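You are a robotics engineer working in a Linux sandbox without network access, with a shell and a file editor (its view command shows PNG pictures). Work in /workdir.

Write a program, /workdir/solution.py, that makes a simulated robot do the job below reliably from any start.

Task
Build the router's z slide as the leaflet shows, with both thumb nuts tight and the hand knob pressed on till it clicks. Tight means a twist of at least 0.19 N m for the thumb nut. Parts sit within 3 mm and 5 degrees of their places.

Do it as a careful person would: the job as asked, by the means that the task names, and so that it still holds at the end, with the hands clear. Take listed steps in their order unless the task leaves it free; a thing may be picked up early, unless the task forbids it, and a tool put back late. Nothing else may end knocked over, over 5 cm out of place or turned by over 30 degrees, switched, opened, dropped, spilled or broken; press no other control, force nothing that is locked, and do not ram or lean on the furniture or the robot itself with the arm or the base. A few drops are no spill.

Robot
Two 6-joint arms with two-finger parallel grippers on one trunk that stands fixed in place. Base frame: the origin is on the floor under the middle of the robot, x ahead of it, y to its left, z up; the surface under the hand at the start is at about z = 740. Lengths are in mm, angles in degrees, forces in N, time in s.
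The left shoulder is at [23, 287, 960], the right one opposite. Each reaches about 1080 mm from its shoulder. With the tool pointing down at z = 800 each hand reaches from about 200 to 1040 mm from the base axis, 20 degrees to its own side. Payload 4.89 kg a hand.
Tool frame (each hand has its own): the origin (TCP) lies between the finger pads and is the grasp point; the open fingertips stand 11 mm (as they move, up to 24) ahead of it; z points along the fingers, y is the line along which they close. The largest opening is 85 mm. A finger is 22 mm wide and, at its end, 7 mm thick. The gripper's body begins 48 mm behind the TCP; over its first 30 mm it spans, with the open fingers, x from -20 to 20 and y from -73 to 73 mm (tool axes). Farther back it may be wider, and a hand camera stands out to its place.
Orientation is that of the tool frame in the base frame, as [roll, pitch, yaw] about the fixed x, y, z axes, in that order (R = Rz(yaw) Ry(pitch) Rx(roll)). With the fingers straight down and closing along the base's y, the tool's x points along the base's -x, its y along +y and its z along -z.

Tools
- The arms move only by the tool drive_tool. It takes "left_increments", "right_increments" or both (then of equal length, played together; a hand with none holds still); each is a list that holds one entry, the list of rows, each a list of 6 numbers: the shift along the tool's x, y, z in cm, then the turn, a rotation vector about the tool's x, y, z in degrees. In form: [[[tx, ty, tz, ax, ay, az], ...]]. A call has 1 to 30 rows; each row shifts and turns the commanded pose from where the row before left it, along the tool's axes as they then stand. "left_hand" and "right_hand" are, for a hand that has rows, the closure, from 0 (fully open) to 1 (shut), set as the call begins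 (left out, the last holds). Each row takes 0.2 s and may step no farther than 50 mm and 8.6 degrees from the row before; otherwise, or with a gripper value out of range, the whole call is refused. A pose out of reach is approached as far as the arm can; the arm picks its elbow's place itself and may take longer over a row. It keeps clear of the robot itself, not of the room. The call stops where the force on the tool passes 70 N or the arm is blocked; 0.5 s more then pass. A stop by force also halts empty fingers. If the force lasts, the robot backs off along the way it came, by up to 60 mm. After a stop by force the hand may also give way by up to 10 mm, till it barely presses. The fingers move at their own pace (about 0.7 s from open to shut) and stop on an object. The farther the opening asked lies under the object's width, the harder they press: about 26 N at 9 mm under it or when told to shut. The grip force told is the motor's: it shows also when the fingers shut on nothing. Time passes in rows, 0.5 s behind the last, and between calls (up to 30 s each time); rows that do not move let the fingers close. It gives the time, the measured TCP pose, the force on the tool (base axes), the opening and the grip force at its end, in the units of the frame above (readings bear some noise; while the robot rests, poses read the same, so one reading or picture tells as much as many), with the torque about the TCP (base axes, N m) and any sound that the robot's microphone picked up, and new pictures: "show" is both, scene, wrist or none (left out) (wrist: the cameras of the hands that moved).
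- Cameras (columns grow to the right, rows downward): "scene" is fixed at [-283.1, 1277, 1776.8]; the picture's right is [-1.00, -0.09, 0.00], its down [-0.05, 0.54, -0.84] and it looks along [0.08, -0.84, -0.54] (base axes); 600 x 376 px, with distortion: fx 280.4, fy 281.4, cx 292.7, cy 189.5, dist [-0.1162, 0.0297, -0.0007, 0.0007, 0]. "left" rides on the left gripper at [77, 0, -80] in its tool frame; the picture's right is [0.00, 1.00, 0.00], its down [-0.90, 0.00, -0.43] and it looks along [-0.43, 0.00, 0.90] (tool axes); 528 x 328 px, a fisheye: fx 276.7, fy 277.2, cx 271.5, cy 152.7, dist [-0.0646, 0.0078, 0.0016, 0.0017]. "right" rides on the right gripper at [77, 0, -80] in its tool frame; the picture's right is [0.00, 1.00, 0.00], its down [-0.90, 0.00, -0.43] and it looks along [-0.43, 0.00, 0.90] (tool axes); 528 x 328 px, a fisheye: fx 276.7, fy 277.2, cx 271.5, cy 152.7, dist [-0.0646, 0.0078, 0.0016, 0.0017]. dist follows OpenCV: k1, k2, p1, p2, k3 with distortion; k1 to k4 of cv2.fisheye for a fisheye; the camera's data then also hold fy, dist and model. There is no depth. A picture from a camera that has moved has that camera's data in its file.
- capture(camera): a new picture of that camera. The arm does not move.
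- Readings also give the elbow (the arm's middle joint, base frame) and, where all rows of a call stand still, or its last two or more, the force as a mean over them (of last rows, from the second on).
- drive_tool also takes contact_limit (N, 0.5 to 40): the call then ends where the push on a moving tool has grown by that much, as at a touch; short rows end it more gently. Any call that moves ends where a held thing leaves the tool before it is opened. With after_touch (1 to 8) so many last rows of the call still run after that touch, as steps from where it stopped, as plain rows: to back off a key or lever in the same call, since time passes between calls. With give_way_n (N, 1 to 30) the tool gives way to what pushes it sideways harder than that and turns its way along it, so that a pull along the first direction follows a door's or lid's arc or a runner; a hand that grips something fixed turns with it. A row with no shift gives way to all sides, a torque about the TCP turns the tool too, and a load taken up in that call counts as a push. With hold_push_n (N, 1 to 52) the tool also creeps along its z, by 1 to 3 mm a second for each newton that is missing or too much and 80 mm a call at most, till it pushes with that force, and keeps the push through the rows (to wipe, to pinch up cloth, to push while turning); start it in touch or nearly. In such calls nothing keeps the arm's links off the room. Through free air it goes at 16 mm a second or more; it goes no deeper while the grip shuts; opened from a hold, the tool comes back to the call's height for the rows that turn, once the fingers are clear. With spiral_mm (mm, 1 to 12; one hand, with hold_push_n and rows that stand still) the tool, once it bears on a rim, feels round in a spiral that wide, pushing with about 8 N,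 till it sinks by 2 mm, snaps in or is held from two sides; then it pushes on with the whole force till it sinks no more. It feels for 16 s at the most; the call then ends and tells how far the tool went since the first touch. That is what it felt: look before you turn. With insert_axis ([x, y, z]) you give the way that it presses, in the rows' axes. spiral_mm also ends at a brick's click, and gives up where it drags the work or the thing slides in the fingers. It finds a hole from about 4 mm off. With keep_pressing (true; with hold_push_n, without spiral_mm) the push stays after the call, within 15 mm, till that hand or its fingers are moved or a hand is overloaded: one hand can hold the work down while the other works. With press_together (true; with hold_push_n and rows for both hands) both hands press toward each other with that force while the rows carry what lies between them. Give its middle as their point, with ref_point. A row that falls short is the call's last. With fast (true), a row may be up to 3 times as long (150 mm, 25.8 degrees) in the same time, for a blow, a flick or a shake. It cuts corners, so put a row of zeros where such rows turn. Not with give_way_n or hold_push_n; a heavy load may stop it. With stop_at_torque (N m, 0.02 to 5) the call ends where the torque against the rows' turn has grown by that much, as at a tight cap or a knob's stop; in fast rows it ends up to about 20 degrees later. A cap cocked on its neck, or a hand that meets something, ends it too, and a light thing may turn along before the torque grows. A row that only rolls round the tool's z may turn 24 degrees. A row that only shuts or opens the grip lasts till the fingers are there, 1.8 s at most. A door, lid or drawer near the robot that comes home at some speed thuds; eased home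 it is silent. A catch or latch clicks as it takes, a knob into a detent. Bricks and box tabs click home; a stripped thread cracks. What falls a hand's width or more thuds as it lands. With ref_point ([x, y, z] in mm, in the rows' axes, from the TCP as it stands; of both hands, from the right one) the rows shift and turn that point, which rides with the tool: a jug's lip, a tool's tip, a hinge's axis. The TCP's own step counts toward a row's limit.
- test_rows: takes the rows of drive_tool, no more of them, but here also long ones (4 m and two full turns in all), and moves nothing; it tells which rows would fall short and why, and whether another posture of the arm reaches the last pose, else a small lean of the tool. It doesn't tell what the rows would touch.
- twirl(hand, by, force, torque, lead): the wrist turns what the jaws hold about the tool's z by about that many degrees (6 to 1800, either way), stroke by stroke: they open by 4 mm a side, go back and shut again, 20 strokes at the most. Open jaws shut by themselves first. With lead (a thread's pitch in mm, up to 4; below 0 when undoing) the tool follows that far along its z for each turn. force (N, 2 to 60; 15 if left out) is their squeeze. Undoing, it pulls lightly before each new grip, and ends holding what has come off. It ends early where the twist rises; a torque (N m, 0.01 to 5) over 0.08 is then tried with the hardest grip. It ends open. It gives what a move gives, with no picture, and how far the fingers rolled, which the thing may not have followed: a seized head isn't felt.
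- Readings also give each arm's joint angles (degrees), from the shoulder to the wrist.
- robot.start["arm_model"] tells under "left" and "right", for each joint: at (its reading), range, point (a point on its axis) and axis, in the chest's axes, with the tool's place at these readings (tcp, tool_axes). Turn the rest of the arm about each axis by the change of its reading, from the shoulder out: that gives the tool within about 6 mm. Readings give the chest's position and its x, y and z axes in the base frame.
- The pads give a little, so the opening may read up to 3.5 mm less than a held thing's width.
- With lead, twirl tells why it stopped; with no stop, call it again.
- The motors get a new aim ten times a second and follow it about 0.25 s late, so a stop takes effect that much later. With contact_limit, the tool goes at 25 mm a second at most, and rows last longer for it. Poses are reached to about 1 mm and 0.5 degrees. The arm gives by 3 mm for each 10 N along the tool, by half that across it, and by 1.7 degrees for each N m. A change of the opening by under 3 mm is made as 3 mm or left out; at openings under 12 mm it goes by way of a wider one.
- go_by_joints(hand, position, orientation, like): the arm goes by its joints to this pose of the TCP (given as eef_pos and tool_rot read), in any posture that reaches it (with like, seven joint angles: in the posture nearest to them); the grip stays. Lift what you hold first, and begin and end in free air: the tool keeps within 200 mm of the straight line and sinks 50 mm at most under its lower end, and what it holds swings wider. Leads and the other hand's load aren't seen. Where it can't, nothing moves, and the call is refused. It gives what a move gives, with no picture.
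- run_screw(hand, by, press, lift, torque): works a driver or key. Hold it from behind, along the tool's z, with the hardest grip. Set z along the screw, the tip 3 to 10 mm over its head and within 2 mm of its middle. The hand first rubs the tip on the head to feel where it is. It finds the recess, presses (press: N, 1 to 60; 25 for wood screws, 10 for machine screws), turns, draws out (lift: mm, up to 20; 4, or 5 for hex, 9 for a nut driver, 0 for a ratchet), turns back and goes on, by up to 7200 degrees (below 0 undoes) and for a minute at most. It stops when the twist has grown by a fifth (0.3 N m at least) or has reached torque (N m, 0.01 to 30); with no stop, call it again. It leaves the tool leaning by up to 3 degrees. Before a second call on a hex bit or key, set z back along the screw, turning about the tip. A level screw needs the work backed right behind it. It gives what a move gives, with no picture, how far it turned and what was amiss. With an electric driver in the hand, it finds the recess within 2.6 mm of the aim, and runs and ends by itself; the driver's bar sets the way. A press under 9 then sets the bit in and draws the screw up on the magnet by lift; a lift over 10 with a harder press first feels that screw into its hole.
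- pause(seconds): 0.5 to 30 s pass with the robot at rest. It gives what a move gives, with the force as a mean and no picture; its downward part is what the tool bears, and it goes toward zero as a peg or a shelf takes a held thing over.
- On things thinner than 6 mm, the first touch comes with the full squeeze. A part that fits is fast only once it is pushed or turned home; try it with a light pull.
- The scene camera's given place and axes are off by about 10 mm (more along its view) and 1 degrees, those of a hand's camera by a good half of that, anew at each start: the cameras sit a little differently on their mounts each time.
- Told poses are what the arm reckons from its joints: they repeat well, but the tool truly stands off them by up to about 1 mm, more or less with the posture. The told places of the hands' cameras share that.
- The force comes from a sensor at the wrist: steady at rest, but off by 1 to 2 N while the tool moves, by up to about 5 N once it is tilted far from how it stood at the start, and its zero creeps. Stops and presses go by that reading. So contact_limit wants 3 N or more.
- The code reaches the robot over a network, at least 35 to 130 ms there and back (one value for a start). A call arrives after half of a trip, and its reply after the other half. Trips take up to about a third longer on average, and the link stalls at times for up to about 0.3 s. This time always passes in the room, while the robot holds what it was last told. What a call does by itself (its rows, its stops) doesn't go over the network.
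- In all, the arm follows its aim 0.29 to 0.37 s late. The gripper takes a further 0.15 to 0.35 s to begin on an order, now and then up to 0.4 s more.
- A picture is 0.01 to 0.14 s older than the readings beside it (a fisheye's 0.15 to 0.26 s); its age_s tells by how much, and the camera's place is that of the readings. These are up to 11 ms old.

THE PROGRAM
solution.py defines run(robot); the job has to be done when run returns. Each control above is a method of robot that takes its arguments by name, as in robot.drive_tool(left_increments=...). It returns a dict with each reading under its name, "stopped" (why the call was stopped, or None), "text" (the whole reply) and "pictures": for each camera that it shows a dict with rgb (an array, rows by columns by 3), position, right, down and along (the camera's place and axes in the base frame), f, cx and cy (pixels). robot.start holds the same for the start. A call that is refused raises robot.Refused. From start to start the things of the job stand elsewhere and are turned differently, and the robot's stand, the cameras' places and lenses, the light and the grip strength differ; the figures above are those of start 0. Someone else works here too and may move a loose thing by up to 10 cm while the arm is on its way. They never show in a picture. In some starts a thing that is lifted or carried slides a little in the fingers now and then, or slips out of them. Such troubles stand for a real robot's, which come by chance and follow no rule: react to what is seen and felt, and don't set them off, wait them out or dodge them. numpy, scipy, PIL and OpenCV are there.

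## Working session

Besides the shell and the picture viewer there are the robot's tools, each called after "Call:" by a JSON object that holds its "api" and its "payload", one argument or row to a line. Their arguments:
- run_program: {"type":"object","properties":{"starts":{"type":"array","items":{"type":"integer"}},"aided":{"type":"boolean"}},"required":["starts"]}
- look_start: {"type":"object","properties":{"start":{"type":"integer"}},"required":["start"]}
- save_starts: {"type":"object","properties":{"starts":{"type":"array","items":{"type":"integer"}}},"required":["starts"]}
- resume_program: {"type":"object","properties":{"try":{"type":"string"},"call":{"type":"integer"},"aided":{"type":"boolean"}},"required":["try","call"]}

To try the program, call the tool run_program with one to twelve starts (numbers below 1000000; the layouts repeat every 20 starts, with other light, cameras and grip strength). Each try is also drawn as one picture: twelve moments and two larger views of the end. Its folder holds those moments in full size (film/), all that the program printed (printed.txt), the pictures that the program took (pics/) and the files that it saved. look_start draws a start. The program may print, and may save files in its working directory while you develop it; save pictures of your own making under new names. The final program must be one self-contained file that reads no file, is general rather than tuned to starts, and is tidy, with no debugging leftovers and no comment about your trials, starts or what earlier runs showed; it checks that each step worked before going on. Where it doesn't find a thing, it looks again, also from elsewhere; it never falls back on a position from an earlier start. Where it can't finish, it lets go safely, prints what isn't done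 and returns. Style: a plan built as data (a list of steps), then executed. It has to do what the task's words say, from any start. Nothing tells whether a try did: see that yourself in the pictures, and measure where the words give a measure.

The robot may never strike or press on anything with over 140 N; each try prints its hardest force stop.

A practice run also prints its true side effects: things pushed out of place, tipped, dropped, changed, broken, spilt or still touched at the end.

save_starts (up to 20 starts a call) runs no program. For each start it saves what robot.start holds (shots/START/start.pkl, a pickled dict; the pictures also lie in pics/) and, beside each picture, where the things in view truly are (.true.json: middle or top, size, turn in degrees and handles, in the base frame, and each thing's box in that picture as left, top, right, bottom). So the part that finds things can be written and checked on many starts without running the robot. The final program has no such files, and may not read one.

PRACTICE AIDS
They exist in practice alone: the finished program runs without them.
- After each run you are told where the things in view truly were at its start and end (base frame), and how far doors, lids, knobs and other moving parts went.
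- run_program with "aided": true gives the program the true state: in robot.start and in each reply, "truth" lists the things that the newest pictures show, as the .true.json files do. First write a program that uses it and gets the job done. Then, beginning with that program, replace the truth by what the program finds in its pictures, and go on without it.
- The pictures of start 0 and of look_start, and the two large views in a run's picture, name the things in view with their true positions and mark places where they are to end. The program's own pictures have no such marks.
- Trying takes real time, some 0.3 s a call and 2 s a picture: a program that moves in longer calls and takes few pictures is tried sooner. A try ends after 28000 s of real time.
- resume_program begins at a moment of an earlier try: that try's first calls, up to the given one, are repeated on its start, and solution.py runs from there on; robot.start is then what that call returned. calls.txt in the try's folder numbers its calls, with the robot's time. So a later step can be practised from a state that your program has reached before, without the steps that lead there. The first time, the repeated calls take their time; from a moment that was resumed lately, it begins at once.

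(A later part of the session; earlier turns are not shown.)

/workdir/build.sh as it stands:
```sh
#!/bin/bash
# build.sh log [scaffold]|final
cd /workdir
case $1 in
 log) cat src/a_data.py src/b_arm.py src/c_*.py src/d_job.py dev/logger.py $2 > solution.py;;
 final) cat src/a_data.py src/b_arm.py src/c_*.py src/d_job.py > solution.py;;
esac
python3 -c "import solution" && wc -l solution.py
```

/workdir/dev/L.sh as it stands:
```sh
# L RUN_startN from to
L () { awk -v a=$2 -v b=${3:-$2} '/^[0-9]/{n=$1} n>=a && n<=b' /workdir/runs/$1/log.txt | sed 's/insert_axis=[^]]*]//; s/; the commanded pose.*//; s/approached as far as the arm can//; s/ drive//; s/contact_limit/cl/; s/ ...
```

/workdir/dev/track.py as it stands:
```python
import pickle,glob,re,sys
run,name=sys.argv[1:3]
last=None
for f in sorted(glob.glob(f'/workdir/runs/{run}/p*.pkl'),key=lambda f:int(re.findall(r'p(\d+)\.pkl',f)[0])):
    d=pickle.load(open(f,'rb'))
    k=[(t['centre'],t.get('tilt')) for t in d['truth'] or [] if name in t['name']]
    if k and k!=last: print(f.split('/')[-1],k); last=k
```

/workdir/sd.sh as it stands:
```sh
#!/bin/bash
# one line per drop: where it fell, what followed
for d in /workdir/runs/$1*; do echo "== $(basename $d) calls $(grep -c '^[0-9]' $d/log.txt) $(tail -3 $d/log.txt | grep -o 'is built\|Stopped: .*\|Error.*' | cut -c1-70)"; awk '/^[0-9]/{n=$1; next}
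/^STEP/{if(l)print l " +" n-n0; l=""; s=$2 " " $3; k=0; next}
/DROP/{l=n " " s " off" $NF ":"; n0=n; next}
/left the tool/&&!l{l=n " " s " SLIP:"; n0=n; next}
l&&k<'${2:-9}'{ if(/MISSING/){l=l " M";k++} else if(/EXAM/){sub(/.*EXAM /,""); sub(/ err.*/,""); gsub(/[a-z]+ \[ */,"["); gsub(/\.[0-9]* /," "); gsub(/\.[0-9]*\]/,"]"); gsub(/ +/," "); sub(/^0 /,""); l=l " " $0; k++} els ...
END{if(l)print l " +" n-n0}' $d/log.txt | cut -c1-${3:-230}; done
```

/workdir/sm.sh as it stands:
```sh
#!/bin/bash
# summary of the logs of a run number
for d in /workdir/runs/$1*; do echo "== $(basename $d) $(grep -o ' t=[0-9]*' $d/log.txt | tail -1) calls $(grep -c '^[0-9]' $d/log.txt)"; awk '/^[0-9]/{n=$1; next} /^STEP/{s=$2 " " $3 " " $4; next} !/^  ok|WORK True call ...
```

```bash
cd /workdir; grep -v "^[0-9]" runs/031_start78/log.txt | cut -c1-150; source dev/L.sh; ./sm.sh 029_start78 170 200 | sed -n '/STEP lead screw/,/STEP top bridge/p' | head -50
```

```text
STEP second thumb nut
second thumb nut: resumed
  SEAT 0.00 dz None None
  ok SURVEY 15 parts: knob[687,-257,750]T0 nut[644,-45,748]T180 spacer[1011,-296,745]T0 doubt 
  ok EXAM 0.64 nut [644.2 -44.2 747.5] T180/180 err [ 0.2 -0.2 -0.5]
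  MOVE left pick [636 -44 767   0  32] a 4 w 26.0 place [648  14 761  45 -58] cost 38
  ok CONF q 0.68 shift [-0.3 -0.8 -0. ] nut [643.9 -45.  747.5] T180/180 err [-0.1 -1.  -0.5]
  ok EXAM 0.69 nut [634.8   0.4 753. ] T90/90 err [-0.2 -0.6  0. ]
  MOVE left pick [ 621  -13  762 -135  -60] a 0 w 26.0 place [625   0 766   0  30] cost 15
  ok CONF q 0.79 shift [ 0.1  0.2 -0. ] nut [635.    0.6 753. ] T90/90 err [-0.  -0.4  0. ]
  ok EXAM 0.76 nut [633.8  -0.2 747.5] T0/0 err [-0.2 -0.2 -0.5]
  ok MOVE right pick [634   0 768   0   0] a 0 w 26.0 place [795  62 913  68   0] cost 8
  ok CONF q 0.79 shift [0.8 0.4 0. ] nut [634.6   0.2 747.5] T0/0 err [ 0.6  0.2 -0.5]
  ok HELD [-0.6  0.4 -0. ] m 0.72 nut [795.5  63.1 913.2] T1/1 err [-0.5  0.1  0.2]
  ok WORK True calls 1 left -3.3
  ok PRESS nut 1.1
  ok SEAT 0.73 dz -5.2 nut [794.7  61.2 887.8] T0/0 err [-0.3 -0.8  0.8]
The z slide is built.
```

```bash
cd /workdir; awk '/^[0-9]/{n=$1; next} n>=440 && n<=860 {print n, $0}' runs/029_start78/log.txt | cut -c1-165 | sed 's/ knob\[.*doubt/ .. doubt/' | head -70
```

```text
442   ok EXAM 0.56 bush [ 883.8 -105.3  749.8] T83/83 err [-0.2 -0.3 -0.2]
442   MOVE right pick [ 884 -105  770    6    0] a 0 w 35.0 place [594  30 770  90   0] cost 9
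445   ok CONF q 0.52 shift [0.5 0.2 0. ] bush [ 884.3 -105.   749.8] T83/83 err [ 0.3 -0.  -0.2]
469   ok EXAM 0.57 bush [594.5  26.2 749.8] T83/83 err [ 0.5  0.2 -0.2]
469   MOVE left pick [570  25 767   2  36] a 0 w 22.0 place [606  37 784  30 -47] cost 17
474   ok CONF q 0.62 shift [-0.1 -0.7 -0. ] bush [594.4  25.4 749.8] T83/83 err [ 0.4 -0.6 -0.2]
491   ok EXAM 0.72 bush [593.   29.9 757.5] T0/0 err [-0.  -0.1  0.5]
491   ok MOVE left pick [593  30 791   0   0] a 0 w 22.0 place [794  33 836 -90   0] cost 10
494   ok CONF q 0.75 shift [-0.2  0.  -0. ] bush [592.8  29.9 757.5] T0/0 err [-0.2 -0.1  0.5]
504   ok HELD [-1.5 -0.4  0.1] m 0.64 bush [793.6  31.4 909.6] T1/1 err [-0.4 -0.6 -0.4]
508   WORK True calls 3 left -14.8
514   ok PRESS bush 1.7
517   ok SEAT 0.81 dz 0.4 bush [794.3  33.5 802.9] T0/0 err [ 0.3 -0.5 -1.1]
517 STEP lead screw
524   ok EXAM 0.70 screw [844.1 214.3 816. ] T0/0 err [-0.9 -0.7  0. ]
524   ok MOVE left pick [844 214 874   0   0] a 0 w 8.0 place [794  -1 895   0   0] cost 4
527   ok CONF q 0.69 shift [ 0.9 -0.2  0. ] screw [845.  214.1 816. ] T0/0 err [-0.  -0.9  0. ]
533   DROP [737.  -1. 857.] off 57
533 lead screw: dropped on purpose
542   SEAT 0.00 dz None None
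559   ok SURVEY 15 parts: bridge[742,141,747]T0 knob[687,-257,750]T0 nut[902,-249,747]T0 nut[723,-326,747]T0 bearing[597,-99,744]T1 spacer[1011,-296,745]T0 screw[720
573   ok EXAM 0.59 screw [720.4 -84.6 749.4] T95/95 err [ 0.4 -0.6  0.4]
573   ok MOVE right pick [ 712 -122  763 -102  -60] a 15 w 8.0 place [780   6 874 -22  35] cost 17
577   ok CONF q 0.59 shift [-0.2 -0.5 -0. ] screw [720.3 -85.  749.4] T95/95 err [ 0.3 -1.   0.4]
582 lead screw: stopped in row 12 (right hand): the held thing left the tool
591   SEAT 0.00 dz None None
609   ok SURVEY 14 parts: bridge[742,142,747]T0 .. doubt 
609   MISSING 1
629   ok SURVEY 14 parts: bridge[742,141,747]T0 .. doubt 
629   MISSING 1
644   ok EXAM 0.56 screw [ 748.5 -146.1  751.2] T89/88 err [ 0.5 -0.1 -0.8]
644   NO MOVE
652   EXAM 0.04 screw [ 736.1 -114.5  773.4] T33/88 err [-11.9  31.5  21.4]
669   EXAM 0.11 screw [ 743.6 -100.8  749. ] T97/88 err [-4.4 45.2 -3. ]
678   EXAM 0.03 screw [750.4 -99.1 743.8] T90/88 err [ 2.4 46.9 -8.2]
685   EXAM 0.02 screw [ 774.1 -130.2  745.6] T89/88 err [26.1 15.8 -6.4]
690   SHOVE screw calls 5
708   ok SURVEY 15 parts: bridge[742,141,747]T0 knob[686,-257,750]T0 nut[902,-249,747]T0 nut[723,-325,747]T0 bearing[597,-99,744]T1 spacer[1011,-296,745]T0 screw[713
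722   ok EXAM 0.63 screw [ 713.6 -159.1  749.3] T95/95 err [ 0.6 -0.1  0.3]
722   ok MOVE right pick [ 722 -178  763  -65  -60] a 30 w 8.0 place [780   0 857   0  35] cost 21
725   ok CONF q 0.46 shift [ 0.5 -1.4 -0. ] screw [ 714.1 -160.4  749.3] T95/95 err [ 1.1 -1.4  0.3]
735   HELD [1.7 0.2 1.2] m 0.61 screw [794.2   0.5 902.4] T1/1 err [0.2 0.5 0.4]
738   WORK True calls 2 left -3.8
748   ok PRESS screw 0.8
753   ok SEAT 0.75 dz 0.0 screw [795.1  -0.5 837. ] T0/0 err [ 0.1 -0.5  0. ]
753 STEP top bridge
763   ok EXAM 0.79 bridge [741.9 141.3 747.2] T0/0 err [-0.1 -0.7  0.2]
763   ok MOVE left pick [742 141 765  66   0] a 0 w 40 place [794  -1 891  90   0] cost 8
766   ok CONF q 0.83 shift [-0.1 -0.3  0. ] bridge [741.7 140.9 747.2] T0/0 err [-0.3 -1.1  0.2]
772   DROP [782.  32. 927.] off 35
772 top bridge: dropped on purpose
781   SEAT 0.08 dz 29.8 None
798   ok SURVEY 15 parts: .. doubt brid
807   ok EXAM 0.74 bridge [674.8  -7.2 747. ] T0/0 err [-0.2 -0.2  0. ]
807   ok MOVE right pick [675  -7 765  87   0] a 0 w 40 place [795   0 891  90   0] cost 8
812   ok CONF q 0.86 shift [0.5 0.6 0. ] bridge [675.3  -6.6 747. ] T0/0 err [0.3 0.4 0. ]
822   ok HELD [ 0.9 -0.1  0.3] m 0.74 bridge [796.   -1.5 925.7] T0/0 err [ 0.   0.5 -0.3]
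825   WORK True calls 2 left -4.0
831   ok PRESS bridge 0.6
834   ok SEAT 0.80 dz 0.3 bridge [795.2  -0.3 873.3] T0/0 err [ 0.2 -0.3  0.3]
834 STEP upper bearing
843   ok EXAM 0.77 bearing [597.6 -98.9 743.5] T0/0 err [ 0.6  0.1 -0.5]
843   ok MOVE right pick [598 -99 765   0   0] a 0 w 22.0 place [795   0 900  68   0] cost 12
846   ok CONF q 0.70 shift [0.  0.2 0. ] bearing [597.6 -98.7 743.5] T0/0 err [ 0.6  0.3 -0.5]
852   DROP [792.  -2. 923.] off 3
852 upper bearing: dropped on purpose
860   SEAT 0.00 dz None None
```

```bash
cd /workdir; source dev/L.sh; L 029_start78 578 583; awk '/^[0-9]/{n=$1; next} n>=1035 {print n, $0}' runs/029_start79/log.txt | cut -c1-165 | head -50
```

```text
578 r d=[-7,0,3] t=1404.0 p=[712,-121,796] r=[-180,-60,77] f=[2,-1,-0] w=19.7 g=0.1 [screw [720,-84,749] 9/95] 
579 r cl=7 d=[-29,0,16] t=1406.8 p=[712,-122,762] r=[-180,-60,77] f=[1,-1,-1] w=19.7 g=0.0 [screw [720,-84,749] 9/95] 
580 r hand=1.0 d=[0,0,0] t=1408.4 p=[712,-122,762] r=[-180,-60,77] f=[1,-1,-1] w=8.2 g=41.9 [screw [720,-84,749] 9/94] 
581 r d=[21,0,-12] t=1409.8 p=[712,-122,788] r=[-180,-59,77] f=[2,-1,-2] w=8.2 g=42.1 [screw [720,-84,774] 9/94] 
582 r d=[127,108,-94] t=1412.9 p=[741,-68,897] r=[-179,-20,111] f=[0,-0,-1] w=0.0 g=34.3 row 12 (right hand): the held thing left the tool
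lead screw: row 12 (right hand): the held thing left the tool
583 r hand=0.82 d=[0,0,0] t=1414.3 p=[741,-68,897] r=[-179,-20,111] f=[0,-0,-1] w=15.0 g=0.0 
1036   ok CONF q 0.52 shift [ 0.4  0.7 -0. ] knob [687.1 164.7 750. ] T0/0 err [-0.9  0.7 -0. ]
1042   DROP [738.  61. 930.] off 12
1042 hand knob: dropped on purpose
1050   SEAT 0.10 dz 0.6 None
1067   ok SURVEY 14 parts:  doubt 
1067   MISSING 1
1084   ok SURVEY 14 parts:  doubt 
1084   MISSING 1
1099   EXAM 0.17 knob [733.2  78.3 767.5] T6/34 err [  -2.8    9.3 -126.5]
1117   ok SURVEY 14 parts:  doubt knob
1117   MISSING 1
1137   ok SURVEY 14 parts:  doubt knob knob
1137   MISSING 1
1148   EXAM 0.05 knob [ 991.2 -330.4  763.1] T61/34 err [ 255.2 -399.4 -130.9]
1160   EXAM 0.36 knob [734.3  70.1 892.7] T10/34 err [-1.7  1.1 -1.3]
1170   EXAM 0.25 knob [732.2  64.4 896.4] T11/34 err [-3.8 -4.6  2.4]
1187   ok SURVEY 14 parts:  doubt 
1187   MISSING 1
1208   ok SURVEY 14 parts:  doubt 
1208   MISSING 1
1219   ok EXAM 0.48 knob [735.   69.3 892.9] T32/34 err [-1.   0.3 -1.1]
1219   ok MOVE left pick [732  71 912 -39  24] a 4 w 38.0 place [746  43 921 -68  -8] cost 14
1221   ok CONF q 0.56 shift [-0.1  0.2  0. ] knob [734.9  69.4 892.9] T32/34 err [-1.1  0.4 -1.1]
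1231   ok HELD [ 0.3 -0.7 -0.5] m 0.45 knob [743.4  50.2 929.2] T0/4 err [-0.6  1.2  0.2]
1233   ok WORK True calls 1 left -3.5
1239   ok PRESS knob -1.4
1242   ok SEAT 0.50 dz -0.5 knob [743.9  49.8 902.5] T0/0 err [-1.1 -0.2  0.5]
1243 The z slide is built.
```

```bash
cd /workdir; (cat dev/s_drop2.py; echo "_SEED, _P, _FAR, _KINDS = 1, 0.6, 80, ('rod','carriage','bush','buffer','bearing')") > /tmp/s.py; ./build.sh log /tmp/s.py
```

```text
2069 solution.py
```

Call:
{"api": "run_program", "payload": {
  "starts": [80,81,82,83,84,85],
  "aided": true
}}

```text
start 80: the program ran to its end; ended at 2970 s after 1151 calls; force stops 0; side effects: none; picture: runs/032_start80/film.png
truly, at the start (base frame, mm): ball bearing middle [783.0, -206.0, 755.0], turned -83.0 degrees; guide rod middle [845.0, 270.0, 809.0], turned -90.0 degrees; flanged bush middle [991.0, -247.0, 757.0], turned -39.0 degrees; ball bearing middle [827.0, -178.0, 752.0], turned -86.0 degrees; guide rod middle [845.0, 160.0, 809.0], turned -90.0 degrees; rubber buffer middle [792.0, -262.0, 753.0], turned 91.0 degrees; flanged bush middle [691.0, -72.0, 757.0], turned 165.0 degrees; carriage middle [716.0, 241.0, 754.0], turned 9.0 degrees; lead screw middle [845.0, 215.0, 816.0], turned -90.0 degrees; top bridge middle [653.0, 48.0, 747.0], turned 11.0 degrees; spacer middle [685.0, -126.0, 745.0], turned -65.0 degrees; thumb nut middle [660.0, -209.0, 748.0], turned -152.0 degrees; thumb nut middle [627.0, -21.0, 748.0], turned 125.0 degrees; hand knob middle [870.0, -14.0, 750.0], turned -6.0 degrees
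truly, at the end (base frame, mm): ball bearing middle [795.0, 0.0, 878.0], turned -83.0 degrees; guide rod middle [795.0, 34.0, 817.0], turned 135.0 degrees; flanged bush middle [795.0, 34.0, 803.0], turned -11.0 degrees; guide rod middle [795.0, -34.0, 817.0], turned 137.0 degrees; flanged bush middle [795.0, -34.0, 803.0], turned -120.0 degrees; carriage middle [795.0, 0.0, 798.0], turned 90.0 degrees; lead screw middle [795.0, 0.0, 837.0], turned -89.0 degrees; top bridge middle [795.0, -1.0, 873.0], turned -90.0 degrees; spacer middle [795.0, 0.0, 887.0], turned 0.0 degrees; thumb nut middle [795.0, 62.0, 887.0], turned 98.0 degrees; thumb nut middle [795.0, -62.0, 887.0], turned 162.0 degrees; hand knob middle [795.0, 0.0, 902.0], turned -28.0 degrees; flat box right lid wing middle [668.0, 664.0, 741.0], turned to 0.0 degrees (shut 90.0, open 0.0)
truly, parts that move: flat box right lid wing turns from 90 (shut) to 0 (open) degrees: 0 at the start, 0 to 0 on the way, 0 at the end; flat box lid flap turns from 90 (shut) to 0 (open) degrees: 0 at the start, 0 to 0 on the way, 0 at the end; flat box left lid wing turns from 90 (shut) to 0 (open) degrees: 0 at the start, 0 to 0 on the way, 0 at the end; flat box lid turns from 90 (shut) to 0 (open) degrees: 0 at the start, 0 to 0 on the way, 0 at the end

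start 81: the program ran to its end; ended at 3651 s after 1793 calls; force stops 0; side effects: none; picture: runs/032_start81/film.png
truly, at the start (base frame, mm): ball bearing middle [589.0, -178.0, 752.0], turned -77.0 degrees; guide rod middle [645.0, 270.0, 809.0], turned -90.0 degrees; rubber buffer middle [442.0, -275.0, 745.0], turned -133.0 degrees; flanged bush middle [673.0, -57.0, 757.0], turned 175.0 degrees; ball bearing middle [640.0, -160.0, 760.0], turned -90.0 degrees; guide rod middle [645.0, 160.0, 809.0], turned -90.0 degrees; rubber buffer middle [498.0, -13.0, 745.0], turned -92.0 degrees; flanged bush middle [407.0, -333.0, 757.0], turned -105.0 degrees; carriage middle [549.0, 251.0, 754.0], turned 166.0 degrees; lead screw middle [645.0, 215.0, 816.0], turned -90.0 degrees; top bridge middle [474.0, 140.0, 747.0], turned -160.0 degrees; spacer middle [387.0, -17.0, 745.0], turned -16.0 degrees; thumb nut middle [565.0, -109.0, 748.0], turned -131.0 degrees; thumb nut middle [535.0, -267.0, 748.0], turned 133.0 degrees; hand knob middle [349.0, 43.0, 750.0], turned 117.0 degrees
truly, at the end (base frame, mm): ball bearing middle [589.0, -178.0, 752.0], turned -77.0 degrees; guide rod middle [595.0, 34.0, 817.0], turned -23.0 degrees; flanged bush middle [406.0, 240.0, 750.0], turned 66.0 degrees; guide rod middle [595.0, -34.0, 817.0], turned -158.0 degrees; flanged bush middle [595.0, -34.0, 804.0], turned -30.0 degrees; carriage middle [595.0, 0.0, 798.0], turned 89.0 degrees; lead screw middle [645.0, 215.0, 816.0], turned -90.0 degrees; top bridge middle [529.0, 146.0, 747.0], turned -159.0 degrees; spacer middle [387.0, -17.0, 745.0], turned -16.0 degrees; thumb nut middle [434.0, -130.0, 748.0], turned -42.0 degrees; thumb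 nut middle [535.0, -267.0, 748.0], turned 133.0 degrees; hand knob middle [349.0, 43.0, 750.0], turned 117.0 degrees; flat box lid flap middle [570.0, 570.0, 741.0], turned to 0.0 degrees (shut 90.0, open 0.0); flat box right lid wing middle [468.0, 664.0, 741.0], turned to 0.0 degrees (shut 90.0, open 0.0); flat box lid middle [570.0, 667.0, 741.0], turned to 0.0 degrees (shut 90.0, open 0.0); motor terminal middle [570.0, -749.0, 761.0], turned -90.0 degrees
truly, parts that move: flat box lid flap turns from 90 (shut) to 0 (open) degrees: 0 at the start, 0 to 0 on the way, 0 at the end; flat box right lid wing turns from 90 (shut) to 0 (open) degrees: 0 at the start, 0 to 0 on the way, 0 at the end; flat box lid turns from 90 (shut) to 0 (open) degrees: 0 at the start, 0 to 0 on the way, 0 at the end; flat box right back ear turns from 90 (shut) to 0 (open) degrees: 0 at the start, 0 to 0 on the way, 0 at the end; flat box left lid wing turns from 90 (shut) to 0 (open) degrees: 0 at the start, 0 to 0 on the way, 0 at the end; flat box back wall turns from 90 (shut) to 0 (open) degrees: -0 at the start, -0 to -0 on the way, -0 at the end

start 82: the program ran to its end; ended at 2630 s after 1013 calls; force stops 0; side effects: none; picture: runs/032_start82/film.png
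truly, at the start (base frame, mm): ball bearing middle [692.0, -210.0, 754.0], turned -80.0 degrees; guide rod middle [745.0, 270.0, 809.0], turned -90.0 degrees; rubber buffer middle [900.0, -281.0, 745.0], turned 44.0 degrees; flanged bush middle [785.0, -322.0, 757.0], turned -3.0 degrees; ball bearing middle [720.0, -155.0, 752.0], turned -91.0 degrees; guide rod middle [745.0, 160.0, 809.0], turned -90.0 degrees; rubber buffer middle [755.0, -73.0, 745.0], turned -89.0 degrees; flanged bush middle [781.0, -19.0, 757.0], turned -153.0 degrees; carriage middle [520.0, -30.0, 754.0], turned 169.0 degrees; lead screw middle [745.0, 215.0, 816.0], turned -90.0 degrees; top bridge middle [824.0, 124.0, 747.0], turned 89.0 degrees; spacer middle [614.0, -86.0, 745.0], turned -109.0 degrees; thumb nut middle [655.0, 112.0, 748.0], turned -126.0 degrees; thumb nut middle [820.0, -159.0, 748.0], turned 164.0 degrees; hand knob middle [528.0, -316.0, 750.0], turned 72.0 degrees
truly, at the end (base frame, mm): ball bearing middle [695.0, 0.0, 878.0], turned -37.0 degrees; guide rod middle [695.0, 34.0, 817.0], turned -56.0 degrees; flanged bush middle [695.0, 34.0, 803.0], turned 21.0 degrees; guide rod middle [695.0, -34.0, 817.0], turned -23.0 degrees; rubber buffer middle [695.0, -34.0, 779.0], turned -153.0 degrees; flanged bush middle [695.0, -34.0, 803.0], turned -128.0 degrees; carriage middle [695.0, 0.0, 798.0], turned -90.0 degrees; lead screw middle [695.0, 0.0, 837.0], turned -90.0 degrees; top bridge middle [696.0, 0.0, 873.0], turned 90.0 degrees; spacer middle [695.0, 0.0, 887.0], turned 11.0 degrees; thumb nut middle [695.0, -62.0, 887.0], turned -159.0 degrees; thumb nut middle [695.0, 62.0, 887.0], turned -158.0 degrees; hand knob middle [695.0, 0.0, 902.0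], turned 139.0 degrees; flat box right lid wing middle [568.0, 664.0, 741.0], turned to 0.0 degrees (shut 90.0, open 0.0); flat box lid flap middle [670.0, 570.0, 741.0], turned to 0.0 degrees (shut 90.0, open 0.0); flat box lid middle [670.0, 667.0, 741.0], turned to 0.0 degrees (shut 90.0, open 0.0)
truly, parts that move: flat box right lid wing turns from 90 (shut) to 0 (open) degrees: 0 at the start, 0 to 0 on the way, 0 at the end; flat box lid flap turns from 90 (shut) to 0 (open) degrees: 0 at the start, 0 to 0 on the way, 0 at the end; flat box lid turns from 90 (shut) to 0 (open) degrees: 0 at the start, 0 to 0 on the way, 0 at the end; flat box right back ear turns from 90 (shut) to 0 (open) degrees: 0 at the start, 0 to 0 on the way, 0 at the end; flat box left lid wing turns from 90 (shut) to 0 (open) degrees: 0 at the start, 0 to 0 on the way, 0 at the end

start 83: the program ran to its end; ended at 2651 s after 1114 calls; force stops 0; side effects: none; picture: runs/032_start83/film.png
truly, at the start (base frame, mm): ball bearing middle [786.0, -126.0, 755.0], turned -83.0 degrees; guide rod middle [845.0, 320.0, 809.0], turned -90.0 degrees; rubber buffer middle [597.0, 136.0, 745.0], turned -100.0 degrees; flanged bush middle [687.0, 1.0, 757.0], turned 56.0 degrees; ball bearing middle [838.0, -124.0, 756.0], turned -84.0 degrees; guide rod middle [845.0, 210.0, 809.0], turned -90.0 degrees; rubber buffer middle [653.0, 100.0, 745.0], turned -6.0 degrees; flanged bush middle [880.0, -18.0, 757.0], turned -150.0 degrees; carriage middle [708.0, 195.0, 754.0], turned -80.0 degrees; lead screw middle [845.0, 265.0, 816.0], turned -90.0 degrees; top bridge middle [610.0, 306.0, 747.0], turned -109.0 degrees; spacer middle [646.0, 49.0, 745.0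], turned -137.0 degrees; thumb nut middle [794.0, -279.0, 748.0], turned -52.0 degrees; thumb nut middle [664.0, -210.0, 748.0], turned -119.0 degrees; hand knob middle [640.0, -141.0, 750.0], turned -5.0 degrees
truly, at the end (base frame, mm): ball bearing middle [795.0, 50.0, 773.0], turned -43.0 degrees; guide rod middle [795.0, 84.0, 817.0], turned 134.0 degrees; rubber buffer middle [795.0, 84.0, 779.0], turned -151.0 degrees; flanged bush middle [687.0, 1.0, 757.0], turned 56.0 degrees; ball bearing middle [838.0, -124.0, 756.0], turned -84.0 degrees; guide rod middle [795.0, 16.0, 817.0], turned 44.0 degrees; rubber buffer middle [795.0, 16.0, 779.0], turned 16.0 degrees; flanged bush middle [880.0, -18.0, 757.0], turned -150.0 degrees; carriage middle [197.0, 34.0, 60.0], turned 95.0 degrees; lead screw middle [845.0, 265.0, 816.0], turned -90.0 degrees; top bridge middle [610.0, 306.0, 747.0], turned -109.0 degrees; spacer middle [646.0, 49.0, 745.0], turned -137.0 degrees; thumb nut middle [794.0, -279.0, 748.0], turned -52.0 degrees; thumb nut middle [664.0, -210.0, 748.0], turned -119.0 degrees; hand knob middle [640.0, -141.0, 750.0], turned -5.0 degrees; flat box right lid wing middle [668.0, 714.0, 741.0], turned to 0.0 degrees (shut 90.0, open 0.0)
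truly, parts that move: flat box right lid wing turns from 90 (shut) to 0 (open) degrees: 0 at the start, 0 to 0 on the way, 0 at the end; flat box lid flap turns from 90 (shut) to 0 (open) degrees: 0 at the start, 0 to 0 on the way, 0 at the end; flat box left lid wing turns from 90 (shut) to 0 (open) degrees: 0 at the start, 0 to 0 on the way, 0 at the end

start 84: the program ran to its end; ended at 3003 s after 1346 calls; force stops 0; side effects: none; picture: runs/032_start84/film.png
truly, at the start (base frame, mm): ball bearing middle [631.0, -27.0, 755.0], turned -78.0 degrees; guide rod middle [695.0, 420.0, 809.0], turned -90.0 degrees; rubber buffer middle [446.0, 101.0, 745.0], turned 130.0 degrees; flanged bush middle [544.0, 149.0, 757.0], turned -51.0 degrees; ball bearing middle [674.0, -28.0, 752.0], turned -94.0 degrees; guide rod middle [695.0, 310.0, 809.0], turned -90.0 degrees; rubber buffer middle [614.0, -192.0, 745.0], turned -15.0 degrees; flanged bush middle [444.0, -27.0, 757.0], turned -168.0 degrees; carriage middle [566.0, 273.0, 754.0], turned -130.0 degrees; lead screw middle [695.0, 365.0, 816.0], turned -90.0 degrees; top bridge middle [505.0, 470.0, 747.0], turned -57.0 degrees; spacer middle [449.0, 35.0, 745.0], turned 160.0 degrees; thumb nut middle [472.0, 174.0, 748.0], turned 161.0 degrees; thumb nut middle [496.0, -202.0, 748.0], turned 154.0 degrees; hand knob middle [722.0, 53.0, 750.0], turned 123.0 degrees
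truly, at the end (base frame, mm): guide rod middle [645.0, 184.0, 817.0], turned 136.0 degrees; rubber buffer middle [645.0, 116.0, 779.0], turned -150.0 degrees; flanged bush middle [172.0, 3.0, 56.0], turned 141.0 degrees; ball bearing middle [674.0, -28.0, 752.0], turned -94.0 degrees; guide rod middle [645.0, 115.0, 817.0], turned -158.0 degrees; flanged bush middle [645.0, 115.0, 804.0], turned -91.0 degrees; carriage middle [645.0, 149.0, 798.0], turned -90.0 degrees; lead screw middle [695.0, 365.0, 816.0], turned -90.0 degrees; top bridge middle [505.0, 470.0, 747.0], turned -57.0 degrees; spacer middle [449.0, 32.0, 745.0], turned 161.0 degrees; thumb nut middle [445.0, 191.0, 750.0], turned -84.0 degrees; thumb nut middle [496.0, -202.0, 748.0], turned 154.0 degrees; hand knob middle [722.0, 53.0, 750.0], turned 123.0 degrees; motor terminal middle [620.0, -599.0, 761.0], turned -90.0 degrees; motor terminal middle [620.0, -645.0, 761.0], turned -90.0 degrees; processor module middle [675.0, -615.0, 758.0], turned -90.0 degrees
truly, parts that move: flat box lid flap turns from 90 (shut) to 0 (open) degrees: 0 at the start, 0 to 0 on the way, 0 at the end; flat box lid turns from 90 (shut) to 0 (open) degrees: 0 at the start, 0 to 0 on the way, 0 at the end; flat box right lid wing turns from 90 (shut) to 0 (open) degrees: 0 at the start, 0 to 0 on the way, 0 at the end; flat box left lid wing turns from 90 (shut) to 0 (open) degrees: 0 at the start, 0 to 0 on the way, 0 at the end

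start 85: the program ran to its end; ended at 2580 s after 1152 calls; force stops 0; side effects: slide buffer on the floor; picture: runs/032_start85/film.png
truly, at the start (base frame, mm): ball bearing middle [730.0, -160.0, 760.0], turned -90.0 degrees; guide rod middle [795.0, 270.0, 809.0], turned -90.0 degrees; rubber buffer middle [885.0, -74.0, 745.0], turned 5.0 degrees; flanged bush middle [632.0, -165.0, 750.0], turned -108.0 degrees; ball bearing middle [778.0, -192.0, 752.0], turned -99.0 degrees; guide rod middle [795.0, 160.0, 809.0], turned -90.0 degrees; rubber buffer middle [706.0, -345.0, 745.0], turned 102.0 degrees; flanged bush middle [838.0, -75.0, 757.0], turned -135.0 degrees; carriage middle [597.0, 193.0, 754.0], turned -82.0 degrees; lead screw middle [795.0, 215.0, 816.0], turned -90.0 degrees; top bridge middle [616.0, 22.0, 747.0], turned 179.0 degrees; spacer middle [613.0, -132.0, 745.0], turned 70.0 degrees; thumb nut middle [674.0, 112.0, 748.0], turned 11.0 degrees; thumb nut middle [539.0, -72.0, 748.0], turned -86.0 degrees; hand knob middle [709.0, 177.0, 750.0], turned -32.0 degrees
truly, at the end (base frame, mm): ball bearing middle [745.0, 0.0, 773.0], turned 36.0 degrees; guide rod middle [745.0, 34.0, 817.0], turned -157.0 degrees; flanged bush middle [632.0, -165.0, 750.0], turned -108.0 degrees; ball bearing middle [778.0, -192.0, 752.0], turned -99.0 degrees; guide rod middle [745.0, -34.0, 817.0], turned -113.0 degrees; rubber buffer middle [745.0, -34.0, 779.0], turned 180.0 degrees; flanged bush middle [838.0, -75.0, 757.0], turned -135.0 degrees; carriage middle [597.0, 193.0, 754.0], turned -82.0 degrees; lead screw middle [795.0, 215.0, 816.0], turned -90.0 degrees; top bridge middle [616.0, 22.0, 747.0],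 turned 179.0 degrees; spacer middle [613.0, -132.0, 745.0], turned 70.0 degrees; thumb nut middle [674.0, 112.0, 748.0], turned 11.0 degrees; thumb nut middle [539.0, -72.0, 748.0], turned -86.0 degrees; hand knob middle [709.0, 177.0, 750.0], turned -32.0 degrees; flat box right lid wing middle [618.0, 664.0, 741.0], turned to 0.0 degrees (shut 90.0, open 0.0); flat box lid flap middle [720.0, 570.0, 741.0], turned to 0.0 degrees (shut 90.0, open 0.0)
truly, parts that move: flat box right lid wing turns from 90 (shut) to 0 (open) degrees: 0 at the start, 0 to 0 on the way, 0 at the end; flat box lid flap turns from 90 (shut) to 0 (open) degrees: 0 at the start, 0 to 0 on the way, 0 at the end; flat box right back ear turns from 90 (shut) to 0 (open) degrees: 0 at the start, 0 to 0 on the way, 0 at the end
```

```bash
cd /workdir; ./sd.sh 032 | cut -c1-230
```

```text
== 032_start80 calls 1151 is built
62 lower bearing off3: seat0.1 seat0.5 +19
99 first guide off23: M M [807 -12 834] T0/0 seat0.1 +79
198 second guide off39: M M [757 36 813] T0/0 seat0.4 +78
294 first buffer off59: [961 49 750 ] T90/90 relay [596 160 750] T90/90 relay [596 159 745] T2/180 seat-0.1 +116
528 second bush off26: M M [810 13 829] T1/0 seat0.5 +85
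703 top bridge SLIP: [701 110 760 ] T90/90 relay [637 110 815 ] T90/90 relay [639 110 747 ] T180/180 relay [635 110 814] T90/90 relay [638 110 747 ] T0/0 +170
963 second thumb SLIP: [716 -143 747] T180/180 relay [634 2 753 ] T90/90 relay [636 0 747] T0/0 seat-5.9 +120
== 032_start81 calls 1793 Stopped: too many tries. Not done: second bush, lead screw, top bridge
218 second buffer off40: [386 99 750 ] T90/90 relay [393 250 745] T2/0 seat-0.0 +87
354 first bush off51: [406 -332 757] T0/0 seat0.1 +65
== 032_start82 calls 1013 is built
62 lower bearing off25: [679 -16 777] T2/0 seat-0.4 +66
179 second guide off2: M M [626 23 762] T108/72 relay [528 99 746] T89/90 seat1.0 +116
347 second buffer off3: [856 68 745 ] T0/0 seat-0.2 +60
427 carriage  off62: [612 -77 758 ] T90/90 relay [525 17 788] T90/90 relay [527 20 753] T0/180 seat-0.1 +116
599 second bush off78: [841 -49 748] T81/83 relay [536 31 748] T81/83 relay [538 31 758 ] T1/0 seat1.1 +121
805 upper bearing off17: [697 -18 883] T0/0 seat0.8 +56
== 032_start83 calls 1114 Stopped: too many tries. Not done: carriage, first bush, second bush, 
63 lower bearing off3: seat1.2 seat0.3 +20
101 first guide off25: M M [809 33 835] T0/0 seat0.2 +79
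198 second guide off54: M M [740 87 802 ] T0/0 seat0.4 +78
298 first buffer off31: [598 136 745 ] T0/0 <stopped in row 2 (right hand): the held thing> <the jaws do not hold the buffer> [628 259 750 ] T90/90 relay [596 -40 749] T90/90 relay [596 -39 745] T2/0 seat-0.2 +172
519 carriage  off38: M M M M M M M M M +595
== 032_start84 calls 1346 Stopped: too many tries. Not done: second bush, lead screw, top bridge
131 second guide off32: M M [610 183 814] T0/0 seat0.5 +79
228 first buffer off1: [592 30 745 ] T0/180 seat0.1 +62
343 carriage  off59: [435 148 754 ] T0/180 seat-0.7 +59
473 first bush off52: [444 -26 757] T0/0 seat0.7 +66
589 second bush off3: M M [693 363 791] T177/0 M M [701 376 784] T84/0 [692 419 756] T177/0 [701 320 758 ] T78/0 [689 365 791] T0/0 +757
== 032_start85 calls 1152 Stopped: too many tries. Not done: second buffer, carriage, first bush
62 lower bearing off65: [668 -44 743] T2/0 seat1.0 +67
147 first guide off17: M M [760 -36 836 ] T0/0 seat3.3 +79
281 first buffer off4: M M [829 147 749] T90/90 NOMOVE [706 -345 745 ] T0/0 seat-0.7 +92
508 second buffer off12: M M M M [947 -399 745 ] T0/0 M M M M +644
```

```bash
cd /workdir; cat > ev.sh <<'E'
#!/bin/bash
# ev.sh RUN from to : event lines with call numbers
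awk -v a=$2 -v b=$3 '/^[0-9]/{n=$1; next} n>=a && n<=b {print n, $0}' runs/$1/log.txt | sed -E 's/SURVEY ([0-9]+) parts:.*doubt/SURVEY \1 doubt/; s/  +/ /g' | cut -c1-${W:-150}
E
chmod +x ev.sh; ./ev.sh 032_start81 420 1000 | head -70
```

```text
434 ok EXAM 0.60 bush [660.6 -47.5 749.8] T83/83 err [-0.4 0.5 -0.2]
434 MOVE left pick [ 674 -48 769 -180 0] a 0 w 22.0 place [391 240 769 0 0] cost 12
439 ok CONF q 0.60 shift [-1.4 0.6 0. ] bush [659.2 -46.9 749.8] T83/83 err [-1.8 1.1 -0.2]
463 ok EXAM 0.62 bush [402.2 243.4 749.8] T83/83 err [-0.8 0.4 -0.2]
463 MOVE right pick [378 244 767 -2 36] a 0 w 22.0 place [418 240 784 0 -47] cost 18
468 second bush: a pose was out of reach
479 SEAT 0.00 dz None None
496 ok SURVEY 15 doubt 
512 ok EXAM 0.62 bush [402.1 243.4 749.8] T83/83 err [-0.9 0.4 -0.2]
512 MOVE right pick [378 244 767 -2 36] a 0 w 22.0 place [418 240 784 0 -47] cost 22
517 second bush: a pose was out of reach
528 SEAT 0.00 dz None None
545 ok SURVEY 15 doubt 
561 ok EXAM 0.62 bush [402.2 243.4 749.8] T83/83 err [-0.8 0.4 -0.2]
561 MOVE left pick [389 244 769 -2 0] a 0 w 22.0 place [391 240 769 0 0] cost 9
564 ok CONF q 0.65 shift [-0.1 -0.1 -0. ] bush [402. 243.3 749.8] T83/83 err [-1. 0.3 -0.2]
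587 ok EXAM 0.61 bush [404.2 240.7 749.8] T83/83 err [-0.8 0.7 -0.2]
587 MOVE left pick [391 241 769 0 0] a 0 w 22.0 place [391 240 769 0 0] cost 9
590 ok CONF q 0.66 shift [-0. -0.5 -0. ] bush [404.2 240.2 749.8] T83/83 err [-0.8 0.2 -0.2]
613 ok EXAM 0.64 bush [404.1 241. 749.7] T83/83 err [-0.9 1. -0.3]
613 MOVE left pick [391 241 769 0 0] a 0 w 22.0 place [391 240 769 0 0] cost 9
616 ok CONF q 0.65 shift [ 0.4 -0.4 -0. ] bush [404.5 240.6 749.7] T83/83 err [-0.5 0.6 -0.3]
639 ok EXAM 0.64 bush [403.5 240.7 749.7] T83/83 err [-0.5 0.7 -0.3]
639 MOVE left pick [390 241 769 1 0] a 0 w 22.0 place [391 240 769 0 0] cost 9
642 ok CONF q 0.68 shift [-0.3 0.1 -0. ] bush [403.2 240.8 749.7] T83/83 err [-0.8 0.8 -0.3]
665 ok EXAM 0.62 bush [404.7 240. 749.8] T83/83 err [-0.3 -0. -0.2]
665 MOVE left pick [391 240 769 -1 0] a 0 w 22.0 place [391 240 769 0 0] cost 9
668 ok CONF q 0.67 shift [-0.1 -0. -0. ] bush [404.6 239.9 749.8] T83/83 err [-0.4 -0.1 -0.2]
676 second bush: the bush could not be brought into a good place to take it
686 SEAT 0.00 dz None None
706 ok SURVEY 15 doubt 
722 ok EXAM 0.63 bush [403.6 240.4 749.8] T83/83 err [-0.4 0.4 -0.2]
722 MOVE left pick [390 240 769 0 0] a 0 w 22.0 place [391 240 769 0 0] cost 9
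725 ok CONF q 0.69 shift [ 0.1 -0.1 -0. ] bush [403.7 240.3 749.8] T83/83 err [-0.3 0.3 -0.2]
748 ok EXAM 0.63 bush [404.1 240.6 749.8] T83/83 err [-0.9 0.6 -0.2]
748 MOVE left pick [391 241 769 -1 0] a 0 w 22.0 place [391 240 769 0 0] cost 9
751 ok CONF q 0.67 shift [ 0.1 -0.2 -0. ] bush [404.2 240.4 749.8] T83/83 err [-0.8 0.4 -0.2]
774 ok EXAM 0.62 bush [403.9 240.1 749.8] T83/83 err [-1.1 1.1 -0.2]
774 MOVE left pick [390 240 769 0 0] a 0 w 22.0 place [391 240 769 0 0] cost 9
777 ok CONF q 0.70 shift [ 0.2 -0. -0. ] bush [404.1 240. 749.8] T83/83 err [-0.9 1. -0.2]
800 ok EXAM 0.61 bush [403.7 240.5 749.8] T83/83 err [-1.3 0.5 -0.2]
800 MOVE left pick [390 241 769 0 0] a 0 w 22.0 place [391 240 769 0 0] cost 9
803 ok CONF q 0.68 shift [ 0.2 -0.1 -0. ] bush [403.9 240.4 749.8] T83/83 err [-1.1 0.4 -0.2]
826 ok EXAM 0.62 bush [404.2 239.8 749.8] T83/83 err [-0.8 0.8 -0.2]
826 MOVE left pick [391 240 769 -1 0] a 0 w 22.0 place [391 240 769 0 0] cost 9
829 ok CONF q 0.67 shift [ 0.2 0. -0. ] bush [404.4 239.8 749.8] T83/83 err [-0.6 0.8 -0.2]
837 second bush: the bush could not be brought into a good place to take it
847 SEAT 0.00 dz None None
864 ok SURVEY 15 doubt 
880 ok EXAM 0.61 bush [403.8 240.4 749.8] T83/83 err [-1.2 0.4 -0.2]
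880 MOVE left pick [390 240 769 0 0] a 0 w 22.0 place [391 240 769 0 0] cost 9
883 ok CONF q 0.67 shift [-0. -0.1 -0. ] bush [403.8 240.3 749.8] T83/83 err [-1.2 0.3 -0.2]
906 ok EXAM 0.62 bush [404.3 240.7 749.8] T83/83 err [-0.7 0.7 -0.2]
906 MOVE left pick [391 241 769 -1 0] a 0 w 22.0 place [391 240 769 0 0] cost 9
909 ok CONF q 0.67 shift [ 0.4 -0.2 -0. ] bush [404.7 240.5 749.8] T83/83 err [-0.3 0.5 -0.2]
932 ok EXAM 0.65 bush [403.7 240.3 749.8] T83/83 err [-1.3 0.3 -0.2]
932 MOVE left pick [390 240 769 0 0] a 0 w 22.0 place [391 240 769 0 0] cost 9
935 ok CONF q 0.69 shift [ 0.1 -0.2 -0. ] bush [403.8 240.1 749.8] T83/83 err [-1.2 0.1 -0.2]
958 ok EXAM 0.63 bush [404. 240.4 749.8] T83/83 err [-1. 0.4 -0.2]
958 MOVE left pick [391 240 769 0 0] a 0 w 22.0 place [391 240 769 0 0] cost 9
961 ok CONF q 0.66 shift [ 0.1 -0.1 -0. ] bush [404. 240.2 749.8] T83/83 err [-1. 0.2 -0.2]
984 ok EXAM 0.62 bush [403.9 240.4 749.8] T83/83 err [-1.1 0.4 -0.2]
984 MOVE left pick [390 240 769 0 0] a 0 w 22.0 place [391 240 769 0 0] cost 9
987 ok CONF q 0.69 shift [-0.1 -0.1 -0. ] bush [403.8 240.3 749.8] T83/83 err [-1.2 0.3 -0.2]
995 second bush: the bush could not be brought into a good place to take it
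```

```bash
cd /workdir; grep -E "^46[4-8] " runs/032_start81/log.txt | cut -c1-600; grep -h "out of reach" runs/0[123]*/log.txt | grep "^[0-9]" | cut -c1-60,100-420 | head; python3 dev/track.py 032_start81 bush | cut -c1-150 | head -20
```

```text
464 l drive d=[76.2,-0.1,-99.3] n=10 -> t=1028.8 p=[451.2,239.8,929.8] r=[-180.0,-37.5,180.0] f=[0.8,-0.2,-0.3] w=85.3 g=0.0 
465 l drive d=[31.1,230.4,-79.1] n=14 -> t=1032.2 p=[418.7,469.6,1019.9] r=[179.9,0.1,-179.9] f=[1.1,-0.6,-0.2] w=85.3 g=0.1 
466 r drive hand=0.6 d=[41.7,606.4,78.5] n=29 -> t=1038.8 p=[384.3,137.9,930.8] r=[-180.0,30.6,178.6] f=[1.7,-0.4,-0.7] w=34.6 g=0.1 
467 r drive hand=0.6 d=[7.8,106.9,-5.0] n=6 -> t=1040.6 p=[378.2,245.8,931.2] r=[-179.9,35.8,178.5] f=[1.5,-0.7,-0.3] w=34.6 g=0.0 
468 r drive d=[73.8,-0.3,101.5] n=12 -> t=1043.3 p=[378.6,245.7,829.8] r=[180.0,35.8,178.4] f=[1.9,-0.2,-0.2] w=34.6 g=0.0 [bush [403,243,750] 65/83] right hand out of reach,approached as far as the arm can: row 10 (row 10: the arm would meet the other arm; short by 11.0 mm and 0.0 degrees)
564 r drive d=[11.3,-0.0,-87.6] n=7 -> t=1159.0 p=[819.4,10..0,-0.6] w=85.1 g=0.0 [bearing [745,-1,879] -91/0] right hand out of reach,approached as far as the arm can: row 6 (row 6: joint 3 at its end (1 is at the shoulder); short by 15.0 mm and 0.0 degrees)
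565 r drive d=[1.9,0.1,-14.9] n=2 -> t=1160.1 p=[818.1,9.9,90.0] w=85.1 g=0.0 [bearing [745,-1,879] -91/0] right hand out of reach,approached as far as the arm can: row 1 (row 1: joint 3 at its end (1 is at the shoulder); short by 7.0 mm and 0.0 degrees)
462 r drive d=[196.7,0.3,265.5] n=29 -> t=1066.6 p=[600.8,7.,1.8,1.3] w=85.3 g=0.0 right hand out of reach,approached as far as the arm can: row 13 (row 13: the arm would meet the other arm; short by 4.0 mm and 0.0 degrees)
464 r drive d=[397.7,-374.0,184.5] n=29 -> t=1071.4 p=[592.5=[-3.0,2.1,1.0] w=85.3 g=0.2 right hand out of reach,approached as far as the arm can: row 6 (row 6: the arm would meet the other arm; short by 11.0 mm and 0.0 degrees)
466 r drive d=[322.9,-422.4,64.9] n=27 -> t=1073.7 p=[592.4,[-2.7,1.8,1.1] w=85.3 g=0.0 right hand out of reach,approached as far as the arm can: row 1 (row 1: the arm would meet the other arm; short by 29.0 mm and 0.0 degrees)
467 r drive d=[322.7,-422.5,65.4] n=27 -> t=1074.7 p=[592.4,[-2.9,1.9,1.0] w=85.3 g=0.1 right hand out of reach,approached as far as the arm can: row 1 (row 1: the arm would meet the other arm; short by 30.0 mm and 0.0 degrees)
468 r drive d=[322.7,-422.5,65.4] n=27 -> t=1075.7 p=[592.4,[-2.8,2.1,0.9] w=85.3 g=0.0 right hand out of reach,approached as far as the arm can: row 1 (row 1: the arm would meet the other arm; short by 30.0 mm and 0.0 degrees)
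469 r drive d=[322.7,-422.5,65.4] n=27 -> t=1076.7 p=[592.4,[-2.9,2.2,1.0] w=85.3 g=0.1 right hand out of reach,approached as far as the arm can: row 1 (row 1: the arm would meet the other arm; short by 30.0 mm and 0.0 degrees)
470 r drive d=[322.7,-422.5,65.4] n=27 -> t=1077.7 p=[592.4,[-3.0,1.9,0.7] w=85.3 g=0.1 right hand out of reach,approached as far as the arm can: row 1 (row 1: the arm would meet the other arm; short by 30.0 mm and 0.0 degrees)
471 r drive d=[322.7,-422.5,65.4] n=27 -> t=1078.7 p=[592.4,[-2.8,1.7,1.1] w=85.3 g=0.1 right hand out of reach,approached as far as the arm can: row 1 (row 1: the arm would meet the other arm; short by 30.0 mm and 0.0 degrees)
p3.pkl [([673.0, -57.0, 757.0], 0), ([407.0, -333.0, 757.0], 0)]
p360.pkl [([661.0, -48.0, 750.0], 83), ([407.0, -333.0, 757.0], 0)]
p403.pkl [([661.0, -48.0, 750.0], 83), ([595.0, -33.0, 909.0], 1)]
p419.pkl [([661.0, -48.0, 750.0], 83), ([595.0, -34.0, 804.0], 0)]
p451.pkl [([403.0, 243.0, 750.0], 83), ([595.0, -34.0, 804.0], 0)]
p575.pkl [([405.0, 240.0, 750.0], 83), ([595.0, -34.0, 804.0], 0)]
p627.pkl [([404.0, 240.0, 750.0], 83), ([595.0, -34.0, 804.0], 0)]
p653.pkl [([405.0, 240.0, 750.0], 83), ([595.0, -34.0, 804.0], 0)]
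p681.pkl [([404.0, 240.0, 750.0], 83), ([595.0, -34.0, 804.0], 0)]
p736.pkl [([405.0, 240.0, 750.0], 83), ([595.0, -34.0, 804.0], 0)]
p762.pkl [([405.0, 239.0, 750.0], 83), ([595.0, -34.0, 804.0], 0)]
p788.pkl [([405.0, 240.0, 750.0], 83), ([595.0, -34.0, 804.0], 0)]
p814.pkl [([405.0, 239.0, 750.0], 83), ([595.0, -34.0, 804.0], 0)]
p842.pkl [([405.0, 240.0, 750.0], 83), ([595.0, -34.0, 804.0], 0)]
p1130.pkl [([405.0, 241.0, 750.0], 83), ([595.0, -34.0, 804.0], 0)]
p1158.pkl [([405.0, 240.0, 750.0], 83), ([595.0, -34.0, 804.0], 0)]
p1214.pkl [([405.0, 239.0, 750.0], 83), ([595.0, -34.0, 804.0], 0)]
p1240.pkl [([405.0, 240.0, 750.0], 83), ([595.0, -34.0, 804.0], 0)]
p1266.pkl [([404.0, 240.0, 750.0], 83), ([595.0, -34.0, 804.0], 0)]
p1292.pkl [([405.0, 240.0, 750.0], 83), ([595.0, -34.0, 804.0], 0)]
```

```bash
cd /workdir; ./ev.sh 032_start85 281 520 | head -50; python3 dev/track.py 032_start85 buffer | cut -c1-150 | head -20
```

```text
281 DROP [749. -36. 911.] off 4
281 first buffer: dropped on purpose
291 SEAT 0.00 dz None None
309 ok SURVEY 14 doubt buffer
309 MISSING 1
326 ok SURVEY 14 doubt buffer
326 MISSING 1
342 ok EXAM 0.54 buffer [829.3 147.9 749.5] T90/90 err [-1.7 -1.1 -0.5]
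342 NO MOVE
352 ok EXAM 0.72 buffer [ 706. -345.3 745. ] T0/0 err [ 0. -0.3 -0. ]
352 ok MOVE right pick [ 706 -345 766 0 0] a 0 w 20.0 place [745 -35 800 75 0] cost 15
355 ok CONF q 0.79 shift [-0.7 0.1 -0. ] buffer [ 705.3 -345.1 745. ] T0/0 err [-0.7 -0.1 -0. ]
365 ok HELD [-0. 0.1 -1. ] m 0.39 buffer [744.8 -34.6 898.6] T3/1 err [-0.2 -0.6 0.6]
368 WORK True calls 2 left -39.0
373 ok SEAT 0.58 dz -0.7 buffer [744.7 -34.3 778.3] T0/0 err [-0.3 -0.3 -0.7]
373 STEP second buffer
391 ok EXAM 0.55 buffer [829.3 147.9 750. ] T90/90 err [-1.7 -1.1 -0. ]
391 NO MOVE
408 EXAM 0.41 buffer [829.1 147.9 749.8] T90/90 err [-1.9 -1.1 -0.2]
408 NO MOVE
413 SHOVE buffer calls 5
431 ok SURVEY 15 doubt buffer buffer
447 ok EXAM 0.62 buffer [818.7 110.8 750. ] T90/90 err [-1.3 -2.2 -0. ]
447 MOVE left pick [817 107 771 66 0] a -4 w 10 place [ 543 -204 771 90 0] cost 14
450 ok CONF q 0.72 shift [-0. -0.2 -0. ] buffer [818.6 110.6 750. ] T90/90 err [-1.4 -2.4 -0. ]
477 ok EXAM 0.58 buffer [ 544.4 -198.9 750. ] T90/90 err [ 0.4 -0.9 -0. ]
477 MOVE right pick [ 531 -199 767 -1 36] a 0 w 20.0 place [ 560 -200 758 0 -54] cost 19
480 ok CONF q 0.53 shift [-1. 0. -0.] buffer [ 543.4 -198.8 750. ] T90/90 err [-0.6 -0.8 -0. ]
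498 ok EXAM 0.75 buffer [ 543.1 -200.5 744.7] T1/0 err [ 0.1 -0.5 -0.3]
498 ok MOVE right pick [ 543 -200 766 120 0] a 0 w 20.0 place [745 33 800 90 1] cost 15
502 ok CONF q 0.74 shift [ 0.1 -0. -0. ] buffer [ 543.2 -200.5 744.7] T1/0 err [ 0.2 -0.5 -0.3]
508 DROP [736. 24. 898.] off 12
508 second buffer: dropped on purpose
520 SEAT 0.00 dz None None
p3.pkl [([706.0, -345.0, 745.0], 0)]
p6.pkl [([885.0, -74.0, 745.0], 0), ([706.0, -345.0, 745.0], 0)]
p37.pkl [([885.0, -74.0, 745.0], 0)]
p40.pkl [([885.0, -74.0, 745.0], 0), ([706.0, -345.0, 745.0], 0)]
p52.pkl [([885.0, -74.0, 745.0], 0)]
p55.pkl [([885.0, -74.0, 745.0], 0), ([706.0, -345.0, 745.0], 0)]
p91.pkl [([706.0, -345.0, 745.0], 0)]
p94.pkl [([885.0, -74.0, 745.0], 0), ([706.0, -345.0, 745.0], 0)]
p97.pkl [([706.0, -345.0, 745.0], 0)]
p115.pkl [([885.0, -74.0, 745.0], 0), ([706.0, -345.0, 745.0], 0)]
p164.pkl [([885.0, -74.0, 745.0], 0)]
p167.pkl [([885.0, -74.0, 745.0], 0), ([706.0, -345.0, 745.0], 0)]
p171.pkl [([885.0, -74.0, 745.0], 0)]
p173.pkl [([885.0, -74.0, 745.0], 0), ([706.0, -345.0, 745.0], 0)]
p176.pkl [([885.0, -74.0, 745.0], 0)]
p180.pkl [([885.0, -74.0, 745.0], 0), ([706.0, -345.0, 745.0], 0)]
p247.pkl [([885.0, -74.0, 745.0], 0)]
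p272.pkl [([885.0, -74.0, 745.0], 0), ([706.0, -345.0, 745.0], 0)]
p275.pkl [([885.0, -74.0, 745.0], 0)]
p286.pkl [([831.0, 149.0, 750.0], 90), ([706.0, -345.0, 745.0], 0)]
```

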